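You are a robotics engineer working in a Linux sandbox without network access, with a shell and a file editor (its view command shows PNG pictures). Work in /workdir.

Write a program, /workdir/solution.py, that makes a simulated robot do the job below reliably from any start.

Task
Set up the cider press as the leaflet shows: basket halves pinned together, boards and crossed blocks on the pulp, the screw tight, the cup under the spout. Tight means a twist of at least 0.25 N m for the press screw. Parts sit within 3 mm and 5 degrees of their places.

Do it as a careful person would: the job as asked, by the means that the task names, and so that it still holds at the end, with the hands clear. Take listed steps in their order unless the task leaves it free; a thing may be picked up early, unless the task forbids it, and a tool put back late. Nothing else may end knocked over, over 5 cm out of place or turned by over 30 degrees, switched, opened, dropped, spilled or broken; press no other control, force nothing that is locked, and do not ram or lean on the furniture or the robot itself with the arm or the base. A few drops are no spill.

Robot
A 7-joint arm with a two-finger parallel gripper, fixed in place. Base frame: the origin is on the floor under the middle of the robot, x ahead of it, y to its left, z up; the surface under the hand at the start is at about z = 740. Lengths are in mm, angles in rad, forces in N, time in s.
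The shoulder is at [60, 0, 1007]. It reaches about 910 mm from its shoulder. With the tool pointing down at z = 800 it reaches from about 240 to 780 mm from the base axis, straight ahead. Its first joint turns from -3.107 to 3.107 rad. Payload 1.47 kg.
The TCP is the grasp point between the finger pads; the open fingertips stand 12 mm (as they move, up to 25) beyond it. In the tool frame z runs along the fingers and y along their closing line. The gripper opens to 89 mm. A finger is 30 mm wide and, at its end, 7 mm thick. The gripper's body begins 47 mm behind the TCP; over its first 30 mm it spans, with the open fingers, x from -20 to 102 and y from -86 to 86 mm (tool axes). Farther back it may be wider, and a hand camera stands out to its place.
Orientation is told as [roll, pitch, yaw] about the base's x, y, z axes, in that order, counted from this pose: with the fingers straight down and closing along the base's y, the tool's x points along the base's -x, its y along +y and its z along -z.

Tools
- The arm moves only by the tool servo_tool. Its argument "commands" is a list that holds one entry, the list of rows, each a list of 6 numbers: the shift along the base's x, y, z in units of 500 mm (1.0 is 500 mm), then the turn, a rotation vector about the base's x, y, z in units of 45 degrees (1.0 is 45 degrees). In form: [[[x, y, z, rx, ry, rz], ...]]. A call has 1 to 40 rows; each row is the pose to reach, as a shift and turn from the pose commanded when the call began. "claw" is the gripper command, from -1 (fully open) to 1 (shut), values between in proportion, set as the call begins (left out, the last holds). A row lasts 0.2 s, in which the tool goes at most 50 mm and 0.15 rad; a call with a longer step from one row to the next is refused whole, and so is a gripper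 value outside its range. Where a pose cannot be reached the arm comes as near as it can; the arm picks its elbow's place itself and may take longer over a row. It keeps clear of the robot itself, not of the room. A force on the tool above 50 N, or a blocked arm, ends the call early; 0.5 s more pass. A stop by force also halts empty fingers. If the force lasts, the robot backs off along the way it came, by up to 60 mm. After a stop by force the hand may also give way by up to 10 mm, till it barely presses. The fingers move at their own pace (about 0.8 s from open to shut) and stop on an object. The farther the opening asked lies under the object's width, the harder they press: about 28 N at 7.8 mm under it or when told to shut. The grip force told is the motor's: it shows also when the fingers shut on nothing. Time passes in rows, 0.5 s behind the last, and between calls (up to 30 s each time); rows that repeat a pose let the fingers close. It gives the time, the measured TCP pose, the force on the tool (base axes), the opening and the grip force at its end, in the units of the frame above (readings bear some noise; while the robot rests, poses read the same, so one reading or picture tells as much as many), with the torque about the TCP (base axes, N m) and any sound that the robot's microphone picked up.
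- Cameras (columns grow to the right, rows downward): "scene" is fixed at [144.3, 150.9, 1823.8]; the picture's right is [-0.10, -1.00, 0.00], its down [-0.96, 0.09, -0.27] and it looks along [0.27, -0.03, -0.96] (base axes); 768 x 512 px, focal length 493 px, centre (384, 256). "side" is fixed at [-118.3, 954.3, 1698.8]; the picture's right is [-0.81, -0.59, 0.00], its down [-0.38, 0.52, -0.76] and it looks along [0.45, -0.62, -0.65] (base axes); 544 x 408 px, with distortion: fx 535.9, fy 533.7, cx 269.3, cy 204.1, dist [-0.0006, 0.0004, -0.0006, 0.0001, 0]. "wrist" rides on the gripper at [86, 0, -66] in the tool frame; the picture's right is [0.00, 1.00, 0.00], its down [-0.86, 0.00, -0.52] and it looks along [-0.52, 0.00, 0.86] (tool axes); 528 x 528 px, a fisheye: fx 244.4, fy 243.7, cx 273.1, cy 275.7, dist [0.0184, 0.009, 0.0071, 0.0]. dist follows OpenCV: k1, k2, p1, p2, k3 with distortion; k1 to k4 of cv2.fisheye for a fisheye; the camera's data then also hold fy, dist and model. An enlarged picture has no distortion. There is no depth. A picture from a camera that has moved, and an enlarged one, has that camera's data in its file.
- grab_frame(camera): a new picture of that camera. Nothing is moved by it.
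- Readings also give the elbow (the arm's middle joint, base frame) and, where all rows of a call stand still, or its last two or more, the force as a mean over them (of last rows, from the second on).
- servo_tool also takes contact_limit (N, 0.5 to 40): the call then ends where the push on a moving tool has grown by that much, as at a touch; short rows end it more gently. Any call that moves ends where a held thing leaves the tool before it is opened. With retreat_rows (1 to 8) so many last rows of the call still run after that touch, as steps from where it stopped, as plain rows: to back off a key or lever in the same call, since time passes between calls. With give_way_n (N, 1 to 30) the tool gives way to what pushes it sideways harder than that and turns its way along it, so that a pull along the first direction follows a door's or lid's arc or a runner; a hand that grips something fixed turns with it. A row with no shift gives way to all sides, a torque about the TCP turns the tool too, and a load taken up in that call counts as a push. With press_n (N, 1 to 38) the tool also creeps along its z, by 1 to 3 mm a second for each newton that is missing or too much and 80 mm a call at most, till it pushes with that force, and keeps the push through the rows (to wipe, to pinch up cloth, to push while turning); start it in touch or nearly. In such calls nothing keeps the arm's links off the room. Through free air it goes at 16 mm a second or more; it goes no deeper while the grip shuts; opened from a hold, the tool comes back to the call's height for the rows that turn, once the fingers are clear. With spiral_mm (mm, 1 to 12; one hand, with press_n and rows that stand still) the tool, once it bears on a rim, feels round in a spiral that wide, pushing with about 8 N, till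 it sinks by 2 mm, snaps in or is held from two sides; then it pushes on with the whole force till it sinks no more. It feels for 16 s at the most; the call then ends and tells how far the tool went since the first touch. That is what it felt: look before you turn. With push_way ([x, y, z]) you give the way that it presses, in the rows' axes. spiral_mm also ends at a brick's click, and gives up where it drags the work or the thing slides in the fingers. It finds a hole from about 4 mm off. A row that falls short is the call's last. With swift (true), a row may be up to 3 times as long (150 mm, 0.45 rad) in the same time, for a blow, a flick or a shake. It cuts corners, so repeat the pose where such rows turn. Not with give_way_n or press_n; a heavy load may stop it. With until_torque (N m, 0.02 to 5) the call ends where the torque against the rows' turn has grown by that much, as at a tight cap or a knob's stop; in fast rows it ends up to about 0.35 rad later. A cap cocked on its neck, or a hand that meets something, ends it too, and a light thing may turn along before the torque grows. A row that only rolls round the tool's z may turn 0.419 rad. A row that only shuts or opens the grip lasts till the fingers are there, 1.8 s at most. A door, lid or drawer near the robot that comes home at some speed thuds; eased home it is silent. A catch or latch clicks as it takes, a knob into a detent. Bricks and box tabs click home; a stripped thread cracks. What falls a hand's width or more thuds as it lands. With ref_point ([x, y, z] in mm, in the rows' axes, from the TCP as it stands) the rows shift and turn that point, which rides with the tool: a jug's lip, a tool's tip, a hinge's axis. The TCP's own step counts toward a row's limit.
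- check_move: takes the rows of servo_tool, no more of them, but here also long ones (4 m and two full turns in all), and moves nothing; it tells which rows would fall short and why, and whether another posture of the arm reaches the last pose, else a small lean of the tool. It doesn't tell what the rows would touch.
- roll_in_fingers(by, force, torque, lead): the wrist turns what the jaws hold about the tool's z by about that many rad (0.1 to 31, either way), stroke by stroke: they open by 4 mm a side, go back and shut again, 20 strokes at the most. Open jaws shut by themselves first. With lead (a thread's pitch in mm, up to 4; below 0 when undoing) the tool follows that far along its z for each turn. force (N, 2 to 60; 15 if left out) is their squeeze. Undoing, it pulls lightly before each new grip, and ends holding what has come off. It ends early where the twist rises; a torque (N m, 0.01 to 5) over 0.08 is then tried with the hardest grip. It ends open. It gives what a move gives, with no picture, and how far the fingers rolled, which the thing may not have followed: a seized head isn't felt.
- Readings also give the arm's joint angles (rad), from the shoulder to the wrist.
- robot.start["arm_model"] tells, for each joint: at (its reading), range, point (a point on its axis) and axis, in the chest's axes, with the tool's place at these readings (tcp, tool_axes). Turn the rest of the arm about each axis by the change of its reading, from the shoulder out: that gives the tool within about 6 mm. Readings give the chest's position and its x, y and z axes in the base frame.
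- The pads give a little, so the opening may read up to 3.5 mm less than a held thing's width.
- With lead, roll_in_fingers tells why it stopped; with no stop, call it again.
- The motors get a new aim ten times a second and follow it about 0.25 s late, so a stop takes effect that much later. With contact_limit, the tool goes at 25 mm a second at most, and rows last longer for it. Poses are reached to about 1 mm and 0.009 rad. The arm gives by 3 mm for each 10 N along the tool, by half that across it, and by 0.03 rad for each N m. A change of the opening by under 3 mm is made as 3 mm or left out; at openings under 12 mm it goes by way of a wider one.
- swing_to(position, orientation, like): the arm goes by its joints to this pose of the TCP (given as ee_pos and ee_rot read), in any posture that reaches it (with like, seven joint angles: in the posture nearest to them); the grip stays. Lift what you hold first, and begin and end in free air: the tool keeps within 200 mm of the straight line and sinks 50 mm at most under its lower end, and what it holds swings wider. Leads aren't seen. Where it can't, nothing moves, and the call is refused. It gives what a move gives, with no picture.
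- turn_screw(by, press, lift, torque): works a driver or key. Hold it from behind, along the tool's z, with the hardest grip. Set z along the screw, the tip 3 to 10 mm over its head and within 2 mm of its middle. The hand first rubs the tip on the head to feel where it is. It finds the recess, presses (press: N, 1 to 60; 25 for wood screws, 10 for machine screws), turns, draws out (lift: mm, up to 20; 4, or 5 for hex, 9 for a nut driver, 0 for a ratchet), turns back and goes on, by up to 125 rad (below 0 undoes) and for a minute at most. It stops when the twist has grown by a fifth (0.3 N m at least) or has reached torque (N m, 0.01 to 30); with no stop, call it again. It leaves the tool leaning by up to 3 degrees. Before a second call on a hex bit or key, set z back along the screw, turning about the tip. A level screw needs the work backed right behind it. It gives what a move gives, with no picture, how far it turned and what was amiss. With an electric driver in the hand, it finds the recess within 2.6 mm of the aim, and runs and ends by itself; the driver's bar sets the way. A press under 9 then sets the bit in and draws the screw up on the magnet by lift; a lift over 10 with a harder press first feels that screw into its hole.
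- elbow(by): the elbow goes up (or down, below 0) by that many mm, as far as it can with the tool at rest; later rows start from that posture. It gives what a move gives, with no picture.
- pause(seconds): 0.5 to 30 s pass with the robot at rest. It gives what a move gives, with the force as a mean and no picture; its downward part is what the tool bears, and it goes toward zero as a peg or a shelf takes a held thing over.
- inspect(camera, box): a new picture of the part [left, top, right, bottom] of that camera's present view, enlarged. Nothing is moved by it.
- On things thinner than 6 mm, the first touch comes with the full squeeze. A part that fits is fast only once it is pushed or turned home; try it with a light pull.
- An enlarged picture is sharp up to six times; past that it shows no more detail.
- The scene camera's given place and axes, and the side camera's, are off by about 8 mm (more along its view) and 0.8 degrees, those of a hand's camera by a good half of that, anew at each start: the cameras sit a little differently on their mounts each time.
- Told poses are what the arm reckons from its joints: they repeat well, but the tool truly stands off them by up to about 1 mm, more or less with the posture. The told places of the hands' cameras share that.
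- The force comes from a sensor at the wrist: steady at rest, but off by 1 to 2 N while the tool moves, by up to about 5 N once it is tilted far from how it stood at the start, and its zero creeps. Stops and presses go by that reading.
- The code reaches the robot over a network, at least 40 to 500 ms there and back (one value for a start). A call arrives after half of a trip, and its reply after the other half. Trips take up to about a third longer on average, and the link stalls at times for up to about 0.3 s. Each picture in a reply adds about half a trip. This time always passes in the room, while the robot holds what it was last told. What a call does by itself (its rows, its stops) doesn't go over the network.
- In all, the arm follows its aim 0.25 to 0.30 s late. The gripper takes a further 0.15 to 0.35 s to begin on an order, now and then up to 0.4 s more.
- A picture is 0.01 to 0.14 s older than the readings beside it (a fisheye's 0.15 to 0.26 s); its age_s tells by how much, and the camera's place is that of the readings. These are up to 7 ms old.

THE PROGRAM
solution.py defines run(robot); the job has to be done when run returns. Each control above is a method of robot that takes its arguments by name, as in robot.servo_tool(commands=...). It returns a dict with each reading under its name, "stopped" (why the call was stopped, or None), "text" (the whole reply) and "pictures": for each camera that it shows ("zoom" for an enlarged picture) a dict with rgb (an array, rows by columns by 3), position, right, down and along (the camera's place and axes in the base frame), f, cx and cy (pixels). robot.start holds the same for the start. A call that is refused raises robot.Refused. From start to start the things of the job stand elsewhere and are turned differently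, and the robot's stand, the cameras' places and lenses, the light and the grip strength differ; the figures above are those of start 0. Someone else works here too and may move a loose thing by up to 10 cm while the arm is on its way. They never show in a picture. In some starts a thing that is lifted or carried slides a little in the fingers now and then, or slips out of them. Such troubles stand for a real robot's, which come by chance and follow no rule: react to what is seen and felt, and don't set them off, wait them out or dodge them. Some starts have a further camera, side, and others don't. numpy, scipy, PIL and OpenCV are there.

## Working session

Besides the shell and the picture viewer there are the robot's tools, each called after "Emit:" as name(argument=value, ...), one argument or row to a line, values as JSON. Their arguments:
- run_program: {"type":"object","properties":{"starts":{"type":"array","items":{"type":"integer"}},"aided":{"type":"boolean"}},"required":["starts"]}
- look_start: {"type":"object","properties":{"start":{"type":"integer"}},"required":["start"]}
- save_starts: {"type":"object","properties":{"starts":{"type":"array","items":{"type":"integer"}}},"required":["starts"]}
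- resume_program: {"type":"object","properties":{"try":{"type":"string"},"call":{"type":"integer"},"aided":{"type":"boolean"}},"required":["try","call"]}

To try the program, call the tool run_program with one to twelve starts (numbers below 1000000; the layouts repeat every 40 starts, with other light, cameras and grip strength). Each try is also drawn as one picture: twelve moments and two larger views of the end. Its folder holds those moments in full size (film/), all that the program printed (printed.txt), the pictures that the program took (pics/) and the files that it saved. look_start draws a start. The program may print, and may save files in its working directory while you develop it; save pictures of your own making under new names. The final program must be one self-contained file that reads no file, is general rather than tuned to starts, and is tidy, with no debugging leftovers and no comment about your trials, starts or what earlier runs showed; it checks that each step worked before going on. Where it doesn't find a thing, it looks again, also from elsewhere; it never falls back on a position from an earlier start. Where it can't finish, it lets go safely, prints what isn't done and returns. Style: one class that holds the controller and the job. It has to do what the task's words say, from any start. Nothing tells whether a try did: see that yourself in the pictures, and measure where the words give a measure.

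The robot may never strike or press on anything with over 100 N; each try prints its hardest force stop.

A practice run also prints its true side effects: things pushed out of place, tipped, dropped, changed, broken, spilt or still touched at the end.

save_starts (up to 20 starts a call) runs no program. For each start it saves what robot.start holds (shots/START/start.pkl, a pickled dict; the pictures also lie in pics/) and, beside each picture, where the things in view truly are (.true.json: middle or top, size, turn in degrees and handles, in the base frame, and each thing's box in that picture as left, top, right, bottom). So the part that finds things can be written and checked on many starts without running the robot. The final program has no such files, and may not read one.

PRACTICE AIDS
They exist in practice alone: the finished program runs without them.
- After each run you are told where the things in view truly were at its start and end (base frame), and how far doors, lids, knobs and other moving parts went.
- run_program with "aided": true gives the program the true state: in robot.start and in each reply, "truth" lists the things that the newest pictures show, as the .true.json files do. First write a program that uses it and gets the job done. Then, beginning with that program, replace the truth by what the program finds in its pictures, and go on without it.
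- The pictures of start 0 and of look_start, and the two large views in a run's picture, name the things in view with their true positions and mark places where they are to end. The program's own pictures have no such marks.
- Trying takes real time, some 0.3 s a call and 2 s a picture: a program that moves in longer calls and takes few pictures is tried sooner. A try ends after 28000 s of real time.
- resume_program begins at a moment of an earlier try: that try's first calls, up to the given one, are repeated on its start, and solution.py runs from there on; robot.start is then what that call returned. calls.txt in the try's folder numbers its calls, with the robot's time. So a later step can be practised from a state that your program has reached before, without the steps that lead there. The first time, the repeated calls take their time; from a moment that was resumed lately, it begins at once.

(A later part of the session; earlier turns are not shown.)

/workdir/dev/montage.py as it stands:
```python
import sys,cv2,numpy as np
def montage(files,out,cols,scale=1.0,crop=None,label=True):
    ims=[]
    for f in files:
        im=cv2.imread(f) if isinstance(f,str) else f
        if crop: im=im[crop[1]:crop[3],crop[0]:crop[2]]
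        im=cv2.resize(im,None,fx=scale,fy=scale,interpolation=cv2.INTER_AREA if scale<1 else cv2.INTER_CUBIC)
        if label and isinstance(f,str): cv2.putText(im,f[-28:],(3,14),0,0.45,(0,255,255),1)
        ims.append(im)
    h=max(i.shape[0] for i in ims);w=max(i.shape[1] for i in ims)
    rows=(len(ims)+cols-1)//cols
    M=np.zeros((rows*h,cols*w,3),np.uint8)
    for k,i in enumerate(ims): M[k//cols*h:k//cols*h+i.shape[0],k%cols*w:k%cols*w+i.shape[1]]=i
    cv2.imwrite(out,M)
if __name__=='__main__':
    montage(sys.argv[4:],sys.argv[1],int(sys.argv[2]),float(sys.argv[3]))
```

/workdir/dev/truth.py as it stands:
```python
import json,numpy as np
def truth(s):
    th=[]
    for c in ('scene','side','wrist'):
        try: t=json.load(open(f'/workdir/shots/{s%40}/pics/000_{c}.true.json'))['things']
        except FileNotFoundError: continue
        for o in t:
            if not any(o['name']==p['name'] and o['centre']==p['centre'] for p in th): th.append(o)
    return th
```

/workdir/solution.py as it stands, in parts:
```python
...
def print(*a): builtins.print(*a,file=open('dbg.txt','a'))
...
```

View /tmp/m1.png

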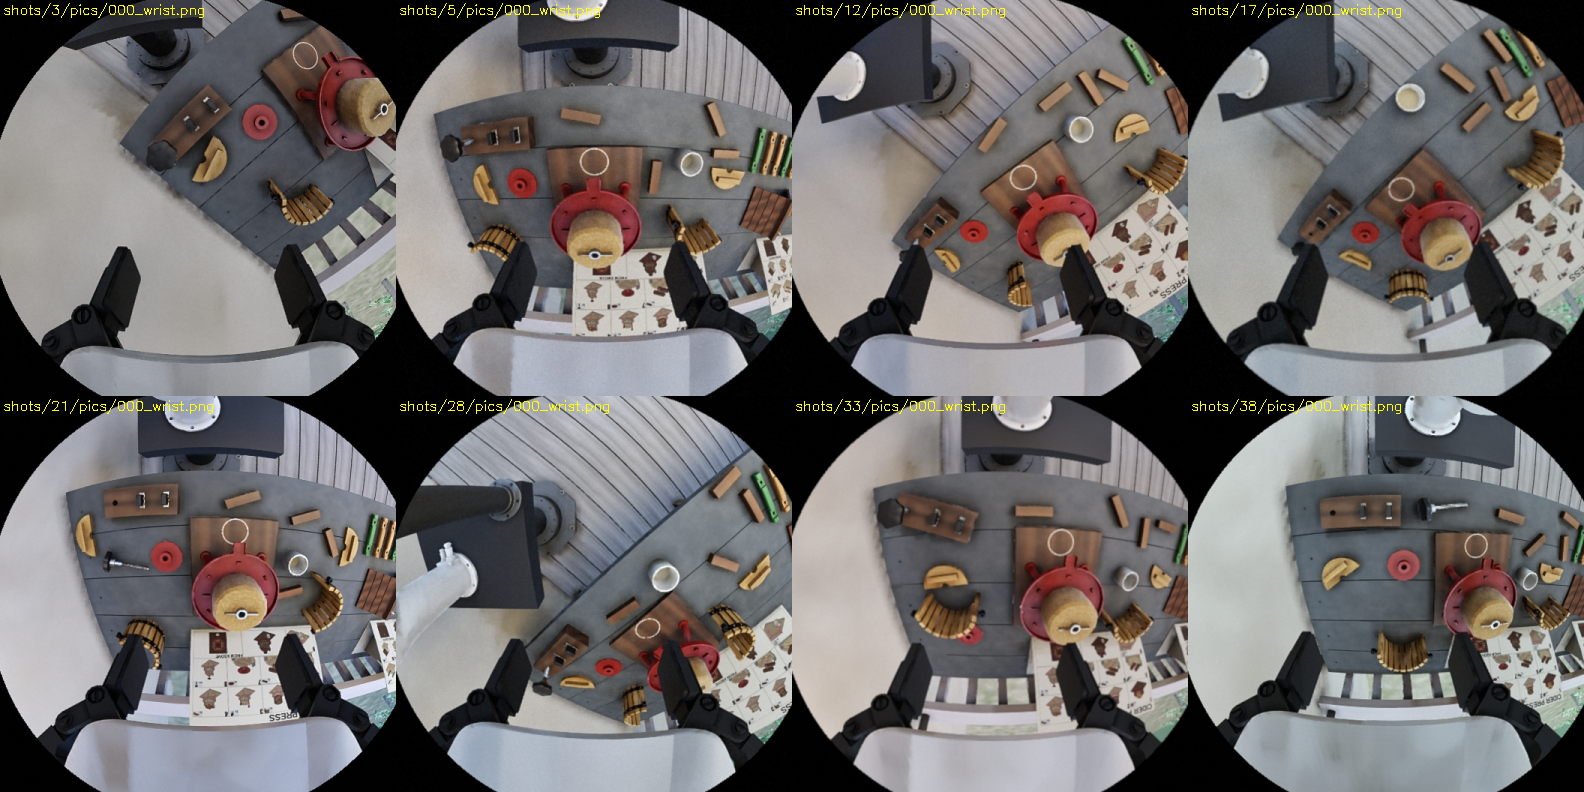

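```bash
cd /workdir; mkdir -p src
cat > src/1_geo.py <<'E'
"""Sets up the cider press: basket halves, pins, boards, crossed blocks, thrust disc, screw, cup.

Every thing is found by fitting a model of its edges to pictures of the hand camera. Poses are
4 x 4 matrices in the base frame, lengths are in mm and angles in rad.
"""
from functools import lru_cache
from itertools import product
from types import SimpleNamespace as Record

import cv2
import numpy as np
from numpy import pi, radians
from numpy.linalg import inv, norm
from scipy.ndimage import maximum_filter, maximum_filter1d
from scipy.spatial import ConvexHull
from scipy.spatial.transform import Rotation

BENCH_Z = 740.0
X, Y, Z = np.eye(3)


# ---------------------------------------------------------------- poses

def pose_of(rotation, position=(0, 0, 0)):
    pose = np.eye(4)
    pose[:3, :3], pose[:3, 3] = rotation, position
    return pose


def shift(x=0.0, y=0.0, z=0.0):
    return pose_of(np.eye(3), (x, y, z))


def turn(vector):
    return pose_of(Rotation.from_rotvec(vector).as_matrix())


def twist(six):
    """The pose that a shift (first three) and a rotation vector (last three) lead to."""
    return shift(*six[:3]) @ turn(six[3:])


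def untwist(pose):
    return np.r_[pose[:3, 3], Rotation.from_matrix(pose[:3, :3]).as_rotvec()]


def apply(pose, points):
    return np.asarray(points, float) @ pose[:3, :3].T + pose[:3, 3]


def between(a, b, share):
    """The pose that lies that share of the way from a to b."""
    return a @ twist(share * untwist(inv(a) @ b))


def apart(a, b):
    """Distance and angle between two poses."""
    six = untwist(inv(a) @ b)
    return norm(six[:3]), norm(six[3:])


def unit(vectors):
    return vectors / (norm(vectors, axis=-1, keepdims=True) + 1e-12)


def ramp(value, zero, one):
    return np.clip((value - zero) / (one - zero), 0, 1)


TOOL_DOWN = turn(pi * Y)
CAMERA_MOUNT = shift(86.48, 0, -67.16) @ turn(-0.5435 * Y) @ turn(pi / 2 * Z)

E
cat > src/2_shapes.py <<'E'

# ---------------------------------------------------------------- models of the things
# A shape has edges (point, direction, change of colour from left to right), convex solids,
# round shafts (their outline depends on the view) and skin (point, colour).

WOOD, RED, BLACK, PALE, NOT_WOOD = range(5)
ANY, DARKER, BRIGHTER = (0, 0, 0), (-0.6, -0.6, -0.6), (0.6, 0.6, 0.6)
LESS_RED, LESS_WARM = (-1, 1, 0), (-1, 0, 1)


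def shape(edges=(), solids=(), shafts=(), skin=()):
    return Record(edges=np.reshape(edges, (-1, 9)), solids=list(solids),
                  shafts=np.reshape(shafts, (-1, 7)), skin=np.reshape(skin, (-1, 4)))


def joined(*shapes):
    return shape(np.vstack([s.edges for s in shapes]), [b for s in shapes for b in s.solids],
                 np.vstack([s.shafts for s in shapes]), np.vstack([s.skin for s in shapes]))


def moved(pose, form):
    rotation, e, s = pose[:3, :3], form.edges, form.shafts
    return shape(np.c_[apply(pose, e[:, :3]), e[:, 3:6] @ rotation.T, e[:, 6:]],
                 [planes @ inv(pose) for planes in form.solids],
                 np.c_[apply(pose, s[:, :3]), apply(pose, s[:, 3:6]), s[:, 6]],
                 np.c_[apply(pose, form.skin[:, :3]), form.skin[:, 3]])


def stroke(a, b, change=ANY, step=3.0):
    a, b = np.array(a, float), np.array(b, float)
    count = max(2, int(norm(b - a) / step))
    points = a + np.linspace(0, 1, count + 2)[1:-1, None] * (b - a)
    return shape(np.c_[points, np.tile(np.r_[unit(b - a), change], (count, 1))])


def rim(radius, count, start=0.0, end=2 * pi):
    angles = start + (end - start) * (np.arange(count) + 0.5) / count
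    return radius * np.c_[np.cos(angles), np.sin(angles)]


def arc(radius, z, change=ANY, start=0.0, end=2 * pi):
    count = int(np.clip(radius * (end - start) / 3, 14, 90))
    x, y = rim(1, count, start, end).T
    return shape(np.c_[radius * x, radius * y, z + 0 * x, -y, x, 0 * x, np.tile(change, (count, 1))])


def oblong(x0, x1, y0, y1):
    return np.array([[x0, y0], [x1, y0], [x1, y1], [x0, y1]], float)


def paint(outline, z, colour):
    return shape(skin=[[x, y, z, colour] for x, y in outline])


def hull(points):
    """The convex solid around the points, as planes that are negative inside."""
    return shape(solids=[np.unique(ConvexHull(points).equations.round(6), axis=0)])


def solid(outline, z0, z1):
    return hull([[x, y, z] for x, y in outline for z in (z0, z1)])


def box(x0, x1, y0, y1, z0, z1, colour=None, step=3.0):
    corners = oblong(x0, x1, y0, y1)
    pieces = [solid(corners, z0, z1)]
    for a, b in zip(corners, np.roll(corners, -1, axis=0)):
        pieces += [stroke([*a, z], [*b, z], step=step) for z in (z0, z1)]
        pieces.append(stroke([*a, z0], [*a, z1], step=2 * step))
    if colour is not None:
        low, size = np.array([x0, y0, z0]), np.array([x1 - x0, y1 - y0, z1 - z0])
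        shares = [np.r_[0, np.linspace(0, 1, int(np.clip(s / 12, 1, 6)) + 2)[1:-1], 1] for s in size]
        pieces.append(shape(skin=[[*(low + size * p), colour] for p in product(*shares)
                                  if np.isin(p, (0, 1)).sum() == 1]))
    return joined(*pieces)


def drum(radius, z0, z1):
    return joined(solid(rim(radius, 20), z0, z1), arc(radius, z0), arc(radius, z1),
                  shape(shafts=[0, 0, z0, 0, 0, z1, radius]))


def around(form, angles):
    return joined(*[moved(turn(a * Z), form) for a in angles])


def stand_shape():
    """Origin on the bench under the nut, x toward the spout."""
    base = oblong(-109, 169, -109, 109)
    fin = joined(stroke([0.9, 12, 169], [0.9, 34, 169], DARKER), stroke([-0.9, 34, 169], [-0.9, 12, 169], DARKER))
    return joined(
        *[stroke([*a, 15], [*b, 15], LESS_WARM, 12) for a, b in zip(base, np.roll(base, -1, axis=0))],
        solid(oblong(-110, 170, -110, 110), 0, 15), paint(oblong(110, 155, -80, 80), 15, WOOD),
        moved(shift(135), joined(arc(32, 17, DARKER), arc(29.7, 17, BRIGHTER), paint(rim(31, 12), 17, PALE))),
        arc(102, 96.5, LESS_RED, 0.2, 2 * pi - 0.2), arc(98.6, 96.5, BRIGHTER, 0.2, 2 * pi - 0.2),
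        solid(rim(102, 24), 74, 80), paint(rim(88, 24), 80, RED),
        around(solid(oblong(99, 101.5, -13, 13), 80, 96), np.arange(1, 24) * pi / 12),
        solid(oblong(100, 122, -13, 13), 77, 91), paint(oblong(106, 116, -5, 5), 91, RED),
        stroke([104, -12, 91], [122, -12, 91]), stroke([104, 12, 91], [122, 12, 91]),
        around(solid(oblong(80, 112, -12, 12), 15, 74), radians([45, 135, 225, 315])),
        solid(rim(59, 20), 80, 160), paint(rim(42, 10), 160, WOOD),
        arc(10.5, 169, DARKER), arc(7.1, 169, BRIGHTER), around(fin, (0, pi)))


def basket_shape():
    """Origin under the axis of the whole basket, x toward the middle of this half."""
    staves = around(box(62.2, 71.9, -7.7, 7.7, 0, 109.3, WOOD, 4), (np.arange(10) - 4.5) * STAVE_PITCH)
    eye = joined(drum(6.7, 84.5, 98), arc(3.8, 98, BRIGHTER), paint(rim(5, 3), 98, BLACK))
    return joined(staves, moved(shift(12, 83), eye), moved(shift(12, -83), eye))


def pin_shape():
    """Origin under the middle of the plate, y along the plate."""
    prong = joined(solid(rim(3, 8), -26, 0), shape(shafts=[0, 0, -22, 0, 0, 0, 3]))
    return joined(box(-5.5, 5.5, -18, 18, 0, 4, step=2), box(-5.5, 5.5, -12.6, 12.6, 4, 29, BLACK, 2),
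                  moved(shift(0, 12), prong), moved(shift(0, -12), prong))


def rack_shape():
    return joined(box(-90, 90, -35, 35, 0, 40, WOOD, 7), moved(shift(60), arc(6.8, 40, BRIGHTER)),
                  shape(skin=[60, 0, 40, BLACK]), paint(oblong(-102, 102, -47, 47), 0, NOT_WOOD))


def board_shape():
    """Origin under the press's axis, x toward the round edge."""
    reach = np.arccos(2 / 59.7)
    edges = [piece for z in (0, 12.3) for piece in
             (arc(59.7, z, ANY, -reach, reach), stroke([2, 13, z], [2, 59, z]), stroke([2, -59, z], [2, -13, z]))]
    outline = np.vstack([rim(59.7, 16, -reach, reach), [[2, 59.6], [2, -59.6]]])
    return joined(*edges, arc(11.7, 12.3, ANY, -1.3, 1.3), solid(outline, 0, 12.3),
                  box(23.2, 36.8, -39.8, 39.8, 12.3, 26.2, WOOD), paint(rim(52, 10, -1.4, 1.4), 12.3, WOOD),
                  paint(oblong(10, 14, -30, 30), 12.3, WOOD), paint(rim(68, 8, -1.5, 1.5), 0, NOT_WOOD),
                  paint(oblong(-8, -6, -30, 30), 0, NOT_WOOD))


def block_shape():
    return joined(box(-10.7, 10.7, -41.8, 41.8, 0, 20, WOOD),
                  paint(np.vstack([oblong(-18, 18, -20, 20), oblong(-4, 4, -50, 50)]), 0, NOT_WOOD))


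def disc_shape():
    return joined(drum(41.5, 0, 6), drum(15.8, 6, 18), arc(7.1, 18, BRIGHTER), paint(rim(30, 12), 6, RED),
                  paint(rim(11.5, 4), 18, RED), paint(rim(50, 10), 0, NOT_WOOD))


def cup_shape():
    return joined(solid(rim(27.9, 20), 0, 52), arc(27.9, 0), arc(27.9, 52.3, DARKER), arc(24.8, 52.3, BRIGHTER),
                  shape(shafts=[0, 0, 0, 0, 0, 52, 27.9]), paint(rim(26.4, 12), 52.3, PALE))


def screw_shape():
    """Origin at the tip, z toward the knob, x toward a lobe."""
    angles = np.linspace(0, 2 * pi, 61)
    lobes = (24.5 + 2.5 * np.cos(6 * angles))[:, None] * np.c_[np.cos(angles), np.sin(angles)]
    outline = [shape([*(a + b) / 2, z, *unit(b - a), 0, *ANY]) for z in (108, 122) for a, b in zip(lobes, lobes[1:])]
    return joined(*outline, solid(lobes[:60:10] * 0.98, 107, 123), drum(12, 95, 107), solid(rim(5.8, 10), 0, 95),
                  shape(shafts=[[0, 0, 4, 0, 0, 50, 5.8], [0, 0, 50, 0, 0, 95, 5.8]]), arc(4, 0),
                  paint(rim(15, 6), 123, BLACK), paint(lobes[:60:5], 115, BLACK))


def bench_shape():
    """Origin at the front corner by the wall, x away from the robot, y along the front edge."""
    seams = [stroke([x + side, 500 + 480 * side, 0], [x + side, 500 - 480 * side, 0], BRIGHTER, 30)
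             for x in (135, 270, 405, 541) for side in (-1.0, 1.0)]
    return joined(*seams, stroke([0, 1000, 0], [0, 0, 0], ANY, 14), stroke([0, 0, 0], [670, 0, 0], BRIGHTER, 10))


def leaflet_shape():
    """Origin under the right end of the printed face's foot, x away from the reader."""
    face = joined(stroke([0, 0, 0], [300, 0, 0], DARKER, 8), stroke([0, 420, 0], [0, 0, 0], DARKER, 8),
                  stroke([300, 420, 0], [0, 420, 0], DARKER, 16),
                  paint([(x, y) for x in (5, 60, 120) for y in (5, 415)] + [(5, 100), (5, 210), (5, 320)], 0, PALE))
    return joined(moved(turn(-pi / 3 * Y), face),
                  hull([[x, y, z] for x, z in ((0, 0), (154, 266), (230, 0)) for y in (0, 420)]))


def fingertip(gap):
    """How far the fingertips stand beyond the TCP at that opening."""
    return np.sqrt(55 ** 2 - (gap / 2 - 8.93) ** 2) - 30.04


@lru_cache(maxsize=None)
def hand_shape(gap):
    """Solids of the hand at that opening, with points on them, in the tool frame."""
    tip, half = fingertip(gap), gap / 2
    finger = [(-15, 15, half, half + 7, tip - 11, tip, 5), (-15, 15, half, half + 11, tip - 40, tip - 11, 7),
              (-13, 13, half + 2, half + 20, tip - 52, tip - 40, 9), (-13, 13, half + 2, half + 34, -60, tip - 52, 10),
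              (-13, 13, 30, 51 + 0.4 * gap, -100, -50, 14)]
    boxes = finger + [(x0, x1, -y1, -y0, z0, z1, step) for x0, x1, y0, y1, z0, z1, step in finger]
    boxes += [(-21, 21, -47, 47, -80, -47, 12), (-39, 39, -50, 50, -150, -80, 17), (-58, -39, -22, 22, -140, -95, 17),
              (70, 104, -16, 16, -92, -60, 12), (39, 80, -6, 6, -135, -85, 14)]
    hand = joined(*[solid(oblong(*b[:4]), *b[4:6]) for b in boxes])
    points = []
    for *sides, step in boxes:
        low, high = np.reshape(sides, (3, 2)).T
        grid = np.array(list(product(*[np.linspace(a, b, int((b - a) / step) + 2) for a, b in zip(low, high)])))
        points.append(grid[(np.isclose(grid, low) | np.isclose(grid, high)).any(axis=1)])
    hand.points = np.vstack(points)
    return hand


def depth_outside(points, solids):
    """How far each point lies outside the nearest solid, at least; negative inside."""
    starts = np.cumsum([0] + [len(s) for s in solids[:-1]])
    planes = np.vstack(solids).astype(np.float32)
    heights = planes[:, :3] @ points.T.astype(np.float32) + planes[:, 3:]
    return np.maximum.reduceat(heights, starts).min(axis=0)


def hidden(points, eye, solids):
    """Which points the solids hide from the eye."""
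    if not solids or not len(points):
        return np.zeros(len(points), bool)
    starts = np.cumsum([0] + [len(s) for s in solids[:-1]])
    planes = np.vstack(solids)
    here = planes[:, :3] @ points.T + planes[:, 3:] + 0.4
    rise = (planes[:, :3] @ eye + planes[:, 3] + 0.4)[:, None] - here + 1e-9
    crossing = -here / rise
    enters = np.maximum.reduceat(np.where(rise < 0, crossing, 0), starts)
    leaves = np.minimum.reduceat(np.where(rise < 0, 1, crossing), starts)
    return (np.maximum(enters, 0) < np.minimum(leaves, 1)).any(axis=0)


STAVE_PITCH = radians(17.66)
SHAPES = {"stand": stand_shape(), "basket half": basket_shape(), "pin": pin_shape(), "rack": rack_shape(),
          "board": board_shape(), "block": block_shape(), "disc": disc_shape(), "cup": cup_shape(),
          "screw": screw_shape(), "bench": bench_shape(), "leaflet": leaflet_shape()}

E
cat > src/3_vision.py <<'E'

# ---------------------------------------------------------------- seeing

ON_SURFACE = np.array([30, 30, 0.3, 0.002, 0.002, 0.5])
IN_FINGERS = np.array([10, 0.3, 10, 0.01, 0.3, 0.01])


def view_of(picture, correction=np.eye(4)):
    axes = Rotation.from_matrix(np.array([picture[k] for k in ("right", "down", "along")]).T).as_matrix()
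    told = pose_of(axes, picture["position"])
    rgb = picture["rgb"].astype(np.float32)
    logs = np.log(cv2.GaussianBlur(rgb, (0, 0), 0.7) + 5)
    tones = np.dstack([logs[..., 1], logs[..., 0] - logs[..., 2], logs[..., 0] - logs[..., 1]])
    return Record(told=told, pose=told @ correction, focal=np.array([picture["f"], picture.get("fy", picture["f"])]),
                  centre=np.array([picture["cx"], picture["cy"]]), size=np.array(rgb.shape[1::-1]),
                  fisheye=picture["dist"] if picture.get("model") == "fisheye" else None,
                  image=np.sqrt(rgb + 10), blurred={}, tones=tones, grey=grey_of(tones), hand=[])


def grey_of(tones):
    """Brightness, warmth and redness of the plain grey things in a picture."""
    flat = tones[::4, ::4].reshape(-1, 3)
    flat = flat[(flat[:, 0] > 3.8) & (flat[:, 0] < 5.05) & (flat[:, 1] < 0.15) & (flat[:, 1] > -0.45)]
    return np.median(flat, axis=0) if len(flat) > 200 else np.array([4.6, -0.08, -0.03])


def project(view, points):
    local = (points - view.pose[:3, 3]) @ view.pose[:3, :3]
    if view.fisheye is None:
        return local[..., :2] / np.maximum(local[..., 2:], 1e-3) * view.focal + view.centre
    angle = np.arctan2(norm(local[..., :2], axis=-1), local[..., 2])
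    radius = angle * np.polyval([*view.fisheye[::-1], 1], angle ** 2)
    return unit(local[..., :2]) * radius[..., None] * view.focal + view.centre


def in_picture(view, pixels):
    inside = ((pixels > 3) & (pixels < view.size - 4)).all(axis=-1)
    return inside if view.fisheye is None else inside & (norm(pixels - view.centre, axis=-1) < 1.1 * view.focal[0])


def sample(image, pixels):
    pixels = np.clip(pixels, -9, 9999).astype(np.float32)
    return cv2.remap(image, pixels[..., 0], pixels[..., 1], cv2.INTER_LINEAR, borderMode=cv2.BORDER_REPLICATE)


def blurred(view, step):
    """The picture, smoothed for sampling at steps of so many pixels."""
    level = max(1, round(step / 0.6))
    if level not in view.blurred:
        view.blurred[level] = cv2.GaussianBlur(view.image, (0, 0), 0.3 + 0.5 * level)
    return view.blurred[level]


def colours(view, pixels):
    """How well the pixels match each colour class, from 0 to 1."""
    bright, warm, red = np.moveaxis(sample(view.tones, pixels) - view.grey.astype(np.float32), -1, 0)
    warm = ramp(warm, 0.17, 0.33)
    wood = warm * ramp(red, 0.75, 0.55)
    return np.stack([wood, ramp(red, 0.3, 0.55), ramp(bright, -0.05, -0.35) * (1 - warm / 2),
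                     ramp(bright, 0.1, 0.35), 1 - warm])


def outline_of(form, eye):
    """The shape's edges, with the flanks of its round shafts as seen from the eye."""
    pieces = [form.edges]
    for *ends, radius in form.shafts:
        a, b = np.reshape(ends, (2, 3))
        axis = unit(b - a)
        toward = (eye - a) - ((eye - a) @ axis) * axis
        lean = min(radius / norm(toward), 0.99)
        for side in (-1, 1):
            offset = radius * (lean * unit(toward) + side * np.sqrt(1 - lean ** 2) * np.cross(axis, unit(toward)))
            pieces.append(stroke(a + offset, b + offset).edges)
    return np.vstack(pieces)


def visible_edges(view, form, pose, others):
    """The edges that this view can show, in the shape's own frame."""
    eye = view.pose[:3, 3]
    own_eye = apply(inv(pose), eye)
    edges = outline_of(form, own_eye)
    edges = edges[norm(np.cross(edges[:, 3:6], unit(own_eye - edges[:, :3])), axis=1) > 0.2]
    edges = edges[in_picture(view, project(view, apply(pose, edges[:, :3])))]
    edges = edges[~hidden(edges[:, :3], own_eye, form.solids)]
    return edges[~hidden(apply(pose, edges[:, :3]), eye, view.hand + others)]


def scan(view, edges, pose, reach):
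    """Measures the contrast in the picture across each edge, out to the reach on either side."""
    points = apply(pose, edges[:, :3])
    pixels = project(view, points)
    slopes = (project(view, points[:, None] + 0.1 * np.eye(3)) - pixels[:, None]) / 0.1
    along = unit(np.einsum("nk,nkj->nj", edges[:, 3:6] @ pose[:3, :3].T, slopes))
    across = along[:, ::-1] * [-1, 1]
    normals = np.einsum("nkj,nj->nk", slopes, across)
    scale = norm(normals, axis=1)
    pixel = 1 / np.median(scale)
    step = max(pixel / 2, reach / 50, 0.12)
    count = max(int(reach / step), 4)
    offsets = step * np.arange(-count - 1, count + 2)
    line = pixels[:, None] + (offsets * scale[:, None])[..., None] * across[:, None]
    image = blurred(view, step / pixel)
    profile = sum(sample(image, line + k * step / pixel * along[:, None]) for k in (-3, 0, 3)) / 3
    change = profile[:, 2:] - profile[:, :-2]
    wanted = np.maximum(np.einsum("nkc,nc->nk", change, edges[:, 6:]), 0)
    contrast = np.where(edges[:, 6:].any(axis=1)[:, None], wanted, norm(change, axis=2))
    return Record(points=points, normals=unit(normals), offsets=offsets[1:-1], step=step, contrast=contrast)


def nearest_edges(scanned):
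    """The offset of the likeliest edge in each scan, and the weight that it deserves."""
    contrast, offsets = scanned.contrast, scanned.offsets
    middle = contrast[:, 1:-1]
    peaks = middle * ((middle >= contrast[:, 2:]) & (middle >= contrast[:, :-2]))
    best = (np.sqrt(peaks) * np.exp(-(offsets[1:-1] / offsets[-1]) ** 2)).argmax(axis=1)
    rows = np.arange(len(best))
    left, top, right = (contrast[rows, best + k] for k in range(3))
    fine = np.clip((left - right) / np.minimum(left - 2 * top + right, -1e-6), -1, 1) * scanned.step / 2
    return offsets[best + 1] + fine, ramp(peaks[rows, best], 0.1, 0.45)


def leverage(scanned, frame):
    """How each edge moves across itself when its shape is twisted in that frame."""
    normals = scanned.normals @ frame[:3, :3]
    return np.c_[normals, np.cross(apply(inv(frame), scanned.points), normals)]


def solve(rows, offsets, weights, play, drift, tolerance):
    """Robust least squares; play holds each unknown near zero, counted from the drift so far."""
    step = np.zeros(len(play))
    for _ in range(6):
        trust = weights / (1 + ((offsets - rows @ step) / tolerance) ** 2)
        step = np.linalg.solve(rows.T @ (rows * trust[:, None]) + np.diag(1 / play ** 2),
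                               rows.T @ (trust * offsets) - drift / play ** 2)
    return step


def best_twist(scans, frame, play, reach):
    """Tries a grid of twists along the three loosest directions for the best match of edges."""
    rows = [leverage(s, frame) for s in scans]
    lever = np.sqrt((np.vstack(rows) ** 2).mean(axis=0)) + 1e-6
    span = np.minimum(2 * play, reach * np.r_[1, 1, 1, 0.5 / lever[3:]])
    loose = np.argsort(-span * lever)[:3]
    grid = np.zeros((13 ** 3, 6))
    grid[:, loose] = np.array(list(product(np.linspace(-1, 1, 13), repeat=3))) * span[loose]
    merit = 0
    for scanned, row in zip(scans, rows):
        strength = scanned.contrast / (scanned.contrast + 0.35)
        strength = maximum_filter1d(strength, 2 * int(reach / 12 / scanned.step) + 1, axis=1)
        columns = np.rint(grid @ row.T / scanned.step).astype(int) + strength.shape[1] // 2
        merit = merit + strength[np.arange(len(row)), np.clip(columns, 0, strength.shape[1] - 1)].sum(axis=1)
    return grid[np.argmax(merit * (1 - 0.02 * ((grid / span) ** 2).sum(axis=1)))]


def fit(form, pose, views, others=(), play=ON_SURFACE, reach=6.0, frame=None):
    """Moves a shape until its edges lie on those in the pictures.

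    play tells how freely it may shift along and turn about the axes of frame (level and through
    its middle, if not given). The result's quality, from 0 to 1, tells how well edges and colours match.
    """
    others = list(others)
    if frame is None:
        frame = shift(*apply(pose, form.edges[:, :3].mean(axis=0)))
    start, drift = inv(frame) @ pose, np.zeros(6)
    for stage, width in enumerate((1.6 * reach, max(reach / 3, 1.5), max(reach / 6, 1.5), 1.2, 1.0)):
        if stage < 2:
            seen = [(view, visible_edges(view, form, pose, others)) for view in views]
            seen = [(view, edges) for view, edges in seen if len(edges)]
            if sum(len(edges) for _, edges in seen) < 16:
                return Record(pose=pose, quality=0.0, edges=0.0, colour=0.0, count=0)
        scans = [scan(view, edges, pose, width) for view, edges in seen]
        if stage == 0:
            drift += best_twist(scans, frame, play, reach)
        else:
            offsets, weights = np.hstack([nearest_edges(s) for s in scans])
            rows = np.vstack([leverage(s, frame) for s in scans])
            tolerance = scans[0].offsets[-1] / 3
            drift += solve(rows, offsets, weights, play, drift, tolerance)
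        pose = frame @ twist(drift) @ start
    edges = np.mean(weights * (np.abs(offsets) < 1.7 * tolerance))
    colour = colour_match(form, pose, views, others)
    return Record(pose=pose, quality=edges * colour, edges=edges, colour=colour, count=len(weights))


def colour_match(form, pose, views, others):
    """How well the visible skin of a shape has its colours, from 0 to 1."""
    placed, matches = moved(pose, form), []
    for view in views:
        skin = placed.skin[in_picture(view, project(view, placed.skin[:, :3]))]
        skin = skin[~hidden(skin[:, :3], view.pose[:3, 3], placed.solids + view.hand + others)]
        if len(skin):
            found = colours(view, project(view, skin[None, :, :3]))[:, 0]
            matches += zip(skin[:, 3] == NOT_WOOD, found[skin[:, 3].astype(int), np.arange(len(skin))])
    own, halo = ([match for outer, match in matches if outer == wanted] for wanted in (False, True))
    return (np.mean(own) if own else 0.7) * (0.4 + 0.6 * np.mean(halo) if halo else 1.0)


def sightings(form, view, middle, half, period=2 * pi, cell=2.5, count=6):
    """Poses on the bench, in a square about the middle, where the shape's top matches the picture."""
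    above = np.array([0, 0, 1e5])
    edges = outline_of(form, above)
    edges = edges[(np.abs(edges[:, 5]) < 0.7) & ~hidden(edges[:, :3] + [0, 0, 0.2], above, form.solids)]
    tops = np.lexsort((-edges[:, 2], *np.rint(edges[:, :2]).T))
    edges = edges[tops[np.r_[True, np.diff(np.rint(edges[tops, :2]), axis=0).any(axis=1)]]]
    edges = edges[np.random.default_rng(0).permutation(len(edges))[:110]]
    skin = form.skin[~hidden(form.skin[:, :3], above, form.solids)]
    radius = norm(np.vstack([edges[:, :2], skin[:, :2]]), axis=1).max()
    border, size = int(radius / cell) + 2, 2 * int(half / cell) + 1
    steps = cell * (np.arange(size + 2 * border) - border - size // 2)
    ground = np.dstack(np.meshgrid(middle[0] + steps, middle[1] + steps))
    pixel = norm(view.pose[:3, 3] - [*middle[:2], BENCH_Z]) / view.focal[0]
    free = np.ones(view.size[::-1], np.float32)
    for corners in getattr(view, "hand_corners", []):
        cv2.fillConvexPoly(free, cv2.convexHull(project(view, corners).astype(np.int32)), 0)

    @lru_cache(maxsize=None)
    def layer(z):
        pixels = project(view, np.dstack([ground, np.full(ground.shape[:2], BENCH_Z + z)]))
        shown = (in_picture(view, pixels) * sample(free, pixels)).astype(np.float32)
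        plan = sample(blurred(view, 0.5 * cell / pixel), pixels)
        return [cv2.Sobel(plan, cv2.CV_32F, *d) / 8 * shown[..., None] for d in ((1, 0), (0, 1))], \
            colours(view, pixels) * shown

    @lru_cache(maxsize=None)
    def strength(z, sector, change):
        (dx, dy), _ = layer(z)
        across, along = (np.sin(a) * dx - np.cos(a) * dy for a in (sector * pi / 8, (sector + 4) * pi / 8))
        contrast = across @ np.float32(change) if any(change) else norm(across, axis=2)
        contrast = np.maximum(contrast - 0.7 * norm(along, axis=2), 0)
        return cv2.blur(contrast / (contrast + 0.25), (2, 2)).astype(np.float32)

    def summed(maps, points):
        total = np.zeros((size, size), np.float32)
        for chart, (x, y) in zip(maps, np.rint(points[:, :2] / cell).astype(int) + border):
            total += chart[y:y + size, x:x + size]
        return total / len(points)

    level = lambda z: 6 * round(z / 6)
    best, best_yaw = np.zeros((size, size), np.float32), np.zeros((size, size))
    for yaw in np.linspace(0, period, int(period * min(radius, 120) / cell / 1.5) + 1, endpoint=False):
        turned = moved(turn(yaw * Z), shape(edges, skin=skin))
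        sectors = np.rint(np.arctan2(turned.edges[:, 4], turned.edges[:, 3]) * 8 / pi).astype(int)
        merit = summed([strength(level(e[2]), s % (16 if e[6:].any() else 8), tuple(e[6:]))
                        for e, s in zip(edges, sectors)], turned.edges)
        for group in (skin[:, 3] == NOT_WOOD, skin[:, 3] != NOT_WOOD):
            if group.any():
                merit *= 0.2 + summed([layer(level(z))[1][int(c)] for *_, z, c in skin[group]], turned.skin[group])
        best_yaw[merit > best] = yaw
        best = np.maximum(best, merit)
    rows, columns = np.nonzero((best == maximum_filter(best, int(20 / cell))) & (best > 0.4 * best.max()))
    order = np.argsort(-best[rows, columns])[:count]
    return [shift(*ground[r + border, c + border], BENCH_Z) @ turn(best_yaw[r, c] * Z)
            for r, c in zip(rows[order], columns[order])]

E
cat > dev/lib.py <<'E'
import sys,pickle,time; sys.path.insert(0,'/workdir/dev')
for _f in ('1_geo','2_shapes','3_vision'): exec(compile(open(f'/workdir/src/{_f}.py').read(),_f,'exec'))
from truth import truth
from montage import montage
np.set_printoptions(precision=2,suppress=True,linewidth=200)
NAMES={'press stand':'stand','basket half':'basket half','pressing board':'board','pressing block':'block','thrust disc':'disc','locking pin':'pin','juice cup':'cup','press screw':'screw','pin rack':'rack'}
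def true_pose(o):
    k=NAMES.get(o['name']); c=o['centre']; y=radians(o['yaw'])
    off={'stand':(-90,30,84.5),'basket half':(90,38.5,55),'board':(90,31,13),'block':(0,0,10),'disc':(0,0,9),'pin':(0,0,2),'cup':(0,0,26),'rack':(0,0,20),'screw':(0,0,61.5)}[k]
    return k,shift(*c)@turn((y+radians(off[0]))*Z)@shift(-off[1],0,-off[2])
def add_hand(v,gap):
    tool=v.told@inv(CAMERA_MOUNT); v.hand=moved(tool,hand_shape(round(gap))).solids
    return v
def draw(v,items,scale=1,rgb=None):
    im=np.clip(v.image**2-10,0,255).astype(np.uint8)[:,:,::-1]; im=cv2.resize(im,None,fx=scale,fy=scale,interpolation=cv2.INTER_CUBIC).copy()
    for form,pose,col,*oth in items:
        e=visible_edges(v,form,pose,oth[0] if oth else [])
        for p in (project(v,apply(pose,e[:,:3]))+.5)*scale-.5: cv2.circle(im,(int(p[0]*16),int(p[1]*16)),8,col,-1,cv2.LINE_AA,4)
    return im
E
cat > /tmp/a.py <<'E'
import sys; sys.path.insert(0,'dev'); from lib import *
L=pickle.load(open('runs/004_start0/log.pkl','rb')); fix=twist(np.array([3.27,.25,-6.47,.0007,.0034,.0031]))
print({k:(len(s.edges),len(s.solids),sum(map(len,s.solids)),len(s.skin)) for k,s in SHAPES.items()},len(hand_shape(30).points))
v=add_hand(view_of(L[2][4],fix),89); items=[]
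for k,per,cell in (('stand',2*pi,4),('bench',2*pi,6),('leaflet',2*pi,5),('basket half',2*pi,2.5),('board',2*pi,2.5),('block',pi,2.5),('disc',1e-3,2.5),('cup',1e-3,2.5),('rack',2*pi,3)):
    t=time.time(); c=sightings(SHAPES[k],v,[450,100],500,per,cell); t1=time.time()-t
    F=[fit(SHAPES[k],p,[v],reach=8) for p in c]; F.sort(key=lambda f:-f.quality)
    print(k,round(t1,1),round(time.time()-t-t1,1),[(f.pose[:2,3].round().tolist(),round(float(f.edges),2),round(float(f.colour),2)) for f in F])
    items+=[(SHAPES[k],f.pose,(0,255,0)) for f in F[:{'block':4,'board':2,'basket half':2}.get(k,1)]]
cv2.imwrite('/tmp/m1.png',draw(v,items,2)[200:800])
E
python3 /tmp/a.py
```

```text
{'stand': (466, 31, 222, 54), 'basket half': (804, 12, 104, 266), 'pin': (192, 4, 32, 16), 'rack': (162, 1, 6, 131), 'board': (324, 2, 26, 52), 'block': (148, 1, 6, 34), 'disc': (252, 2, 44, 26), 'cup': (167, 1, 22, 12), 'screw': (184, 3, 42, 18), 'bench': (394, 0, 0, 0), 'leaflet': (107, 1, 5, 9)} 1162
stand 1.1 0.0 [([470.0, 104.0], 0.0, 0.0)]
bench 0.4 0.0 [([228.0, -356.0], 0.0, 0.0), ([216.0, -374.0], 0.0, 0.0), ([756.0, 592.0], 0.0, 0.0), ([816.0, -62.0], 0.0, 0.0), ([822.0, -140.0], 0.0, 0.0), ([768.0, 598.0], 0.0, 0.0)]
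leaflet 0.2 0.0 [([815.0, -240.0], 0.0, 0.0), ([815.0, -135.0], 0.0, 0.0), ([815.0, -150.0], 0.0, 0.0), ([815.0, -5.0], 0.0, 0.0), ([820.0, -255.0], 0.0, 0.0), ([800.0, -200.0], 0.0, 0.0)]
basket half 2.9 0.0 [([515.0, 372.0], 0.0, 0.0), ([645.0, -252.0], 0.0, 0.0), ([515.0, 355.0], 0.0, 0.0), ([468.0, 115.0], 0.0, 0.0), ([462.0, 85.0], 0.0, 0.0), ([458.0, 108.0], 0.0, 0.0)]
board 1.0 0.0 [([418.0, 428.0], 0.0, 0.0), ([528.0, -202.0], 0.0, 0.0), ([248.0, 462.0], 0.0, 0.0), ([678.0, -192.0], 0.0, 0.0), ([645.0, -230.0], 0.0, 0.0), ([632.0, -228.0], 0.0, 0.0)]
block 0.4 0.0 [([320.0, 365.0], 0.0, 0.0), ([302.0, 285.0], 0.0, 0.0), ([258.0, 142.0], 0.0, 0.0), ([455.0, 392.0], 0.0, 0.0), ([275.0, 460.0], 0.0, 0.0), ([438.0, 380.0], 0.0, 0.0)]
disc 0.3 0.0 [([435.0, -92.0], 0.0, 0.0)]
cup 0.2 0.0 [([402.0, 288.0], 0.0, 0.0), ([620.0, 108.0], 0.0, 0.0), ([730.0, 95.0], 0.0, 0.0), ([642.0, 218.0], 0.0, 0.0)]
rack 1.2 0.0 [([300.0, -128.0], 0.0, 0.0), ([717.0, -305.0], 0.0, 0.0), ([558.0, 436.0], 0.0, 0.0), ([705.0, -293.0], 0.0, 0.0), ([555.0, 421.0], 0.0, 0.0), ([528.0, 580.0], 0.0, 0.0)]
```

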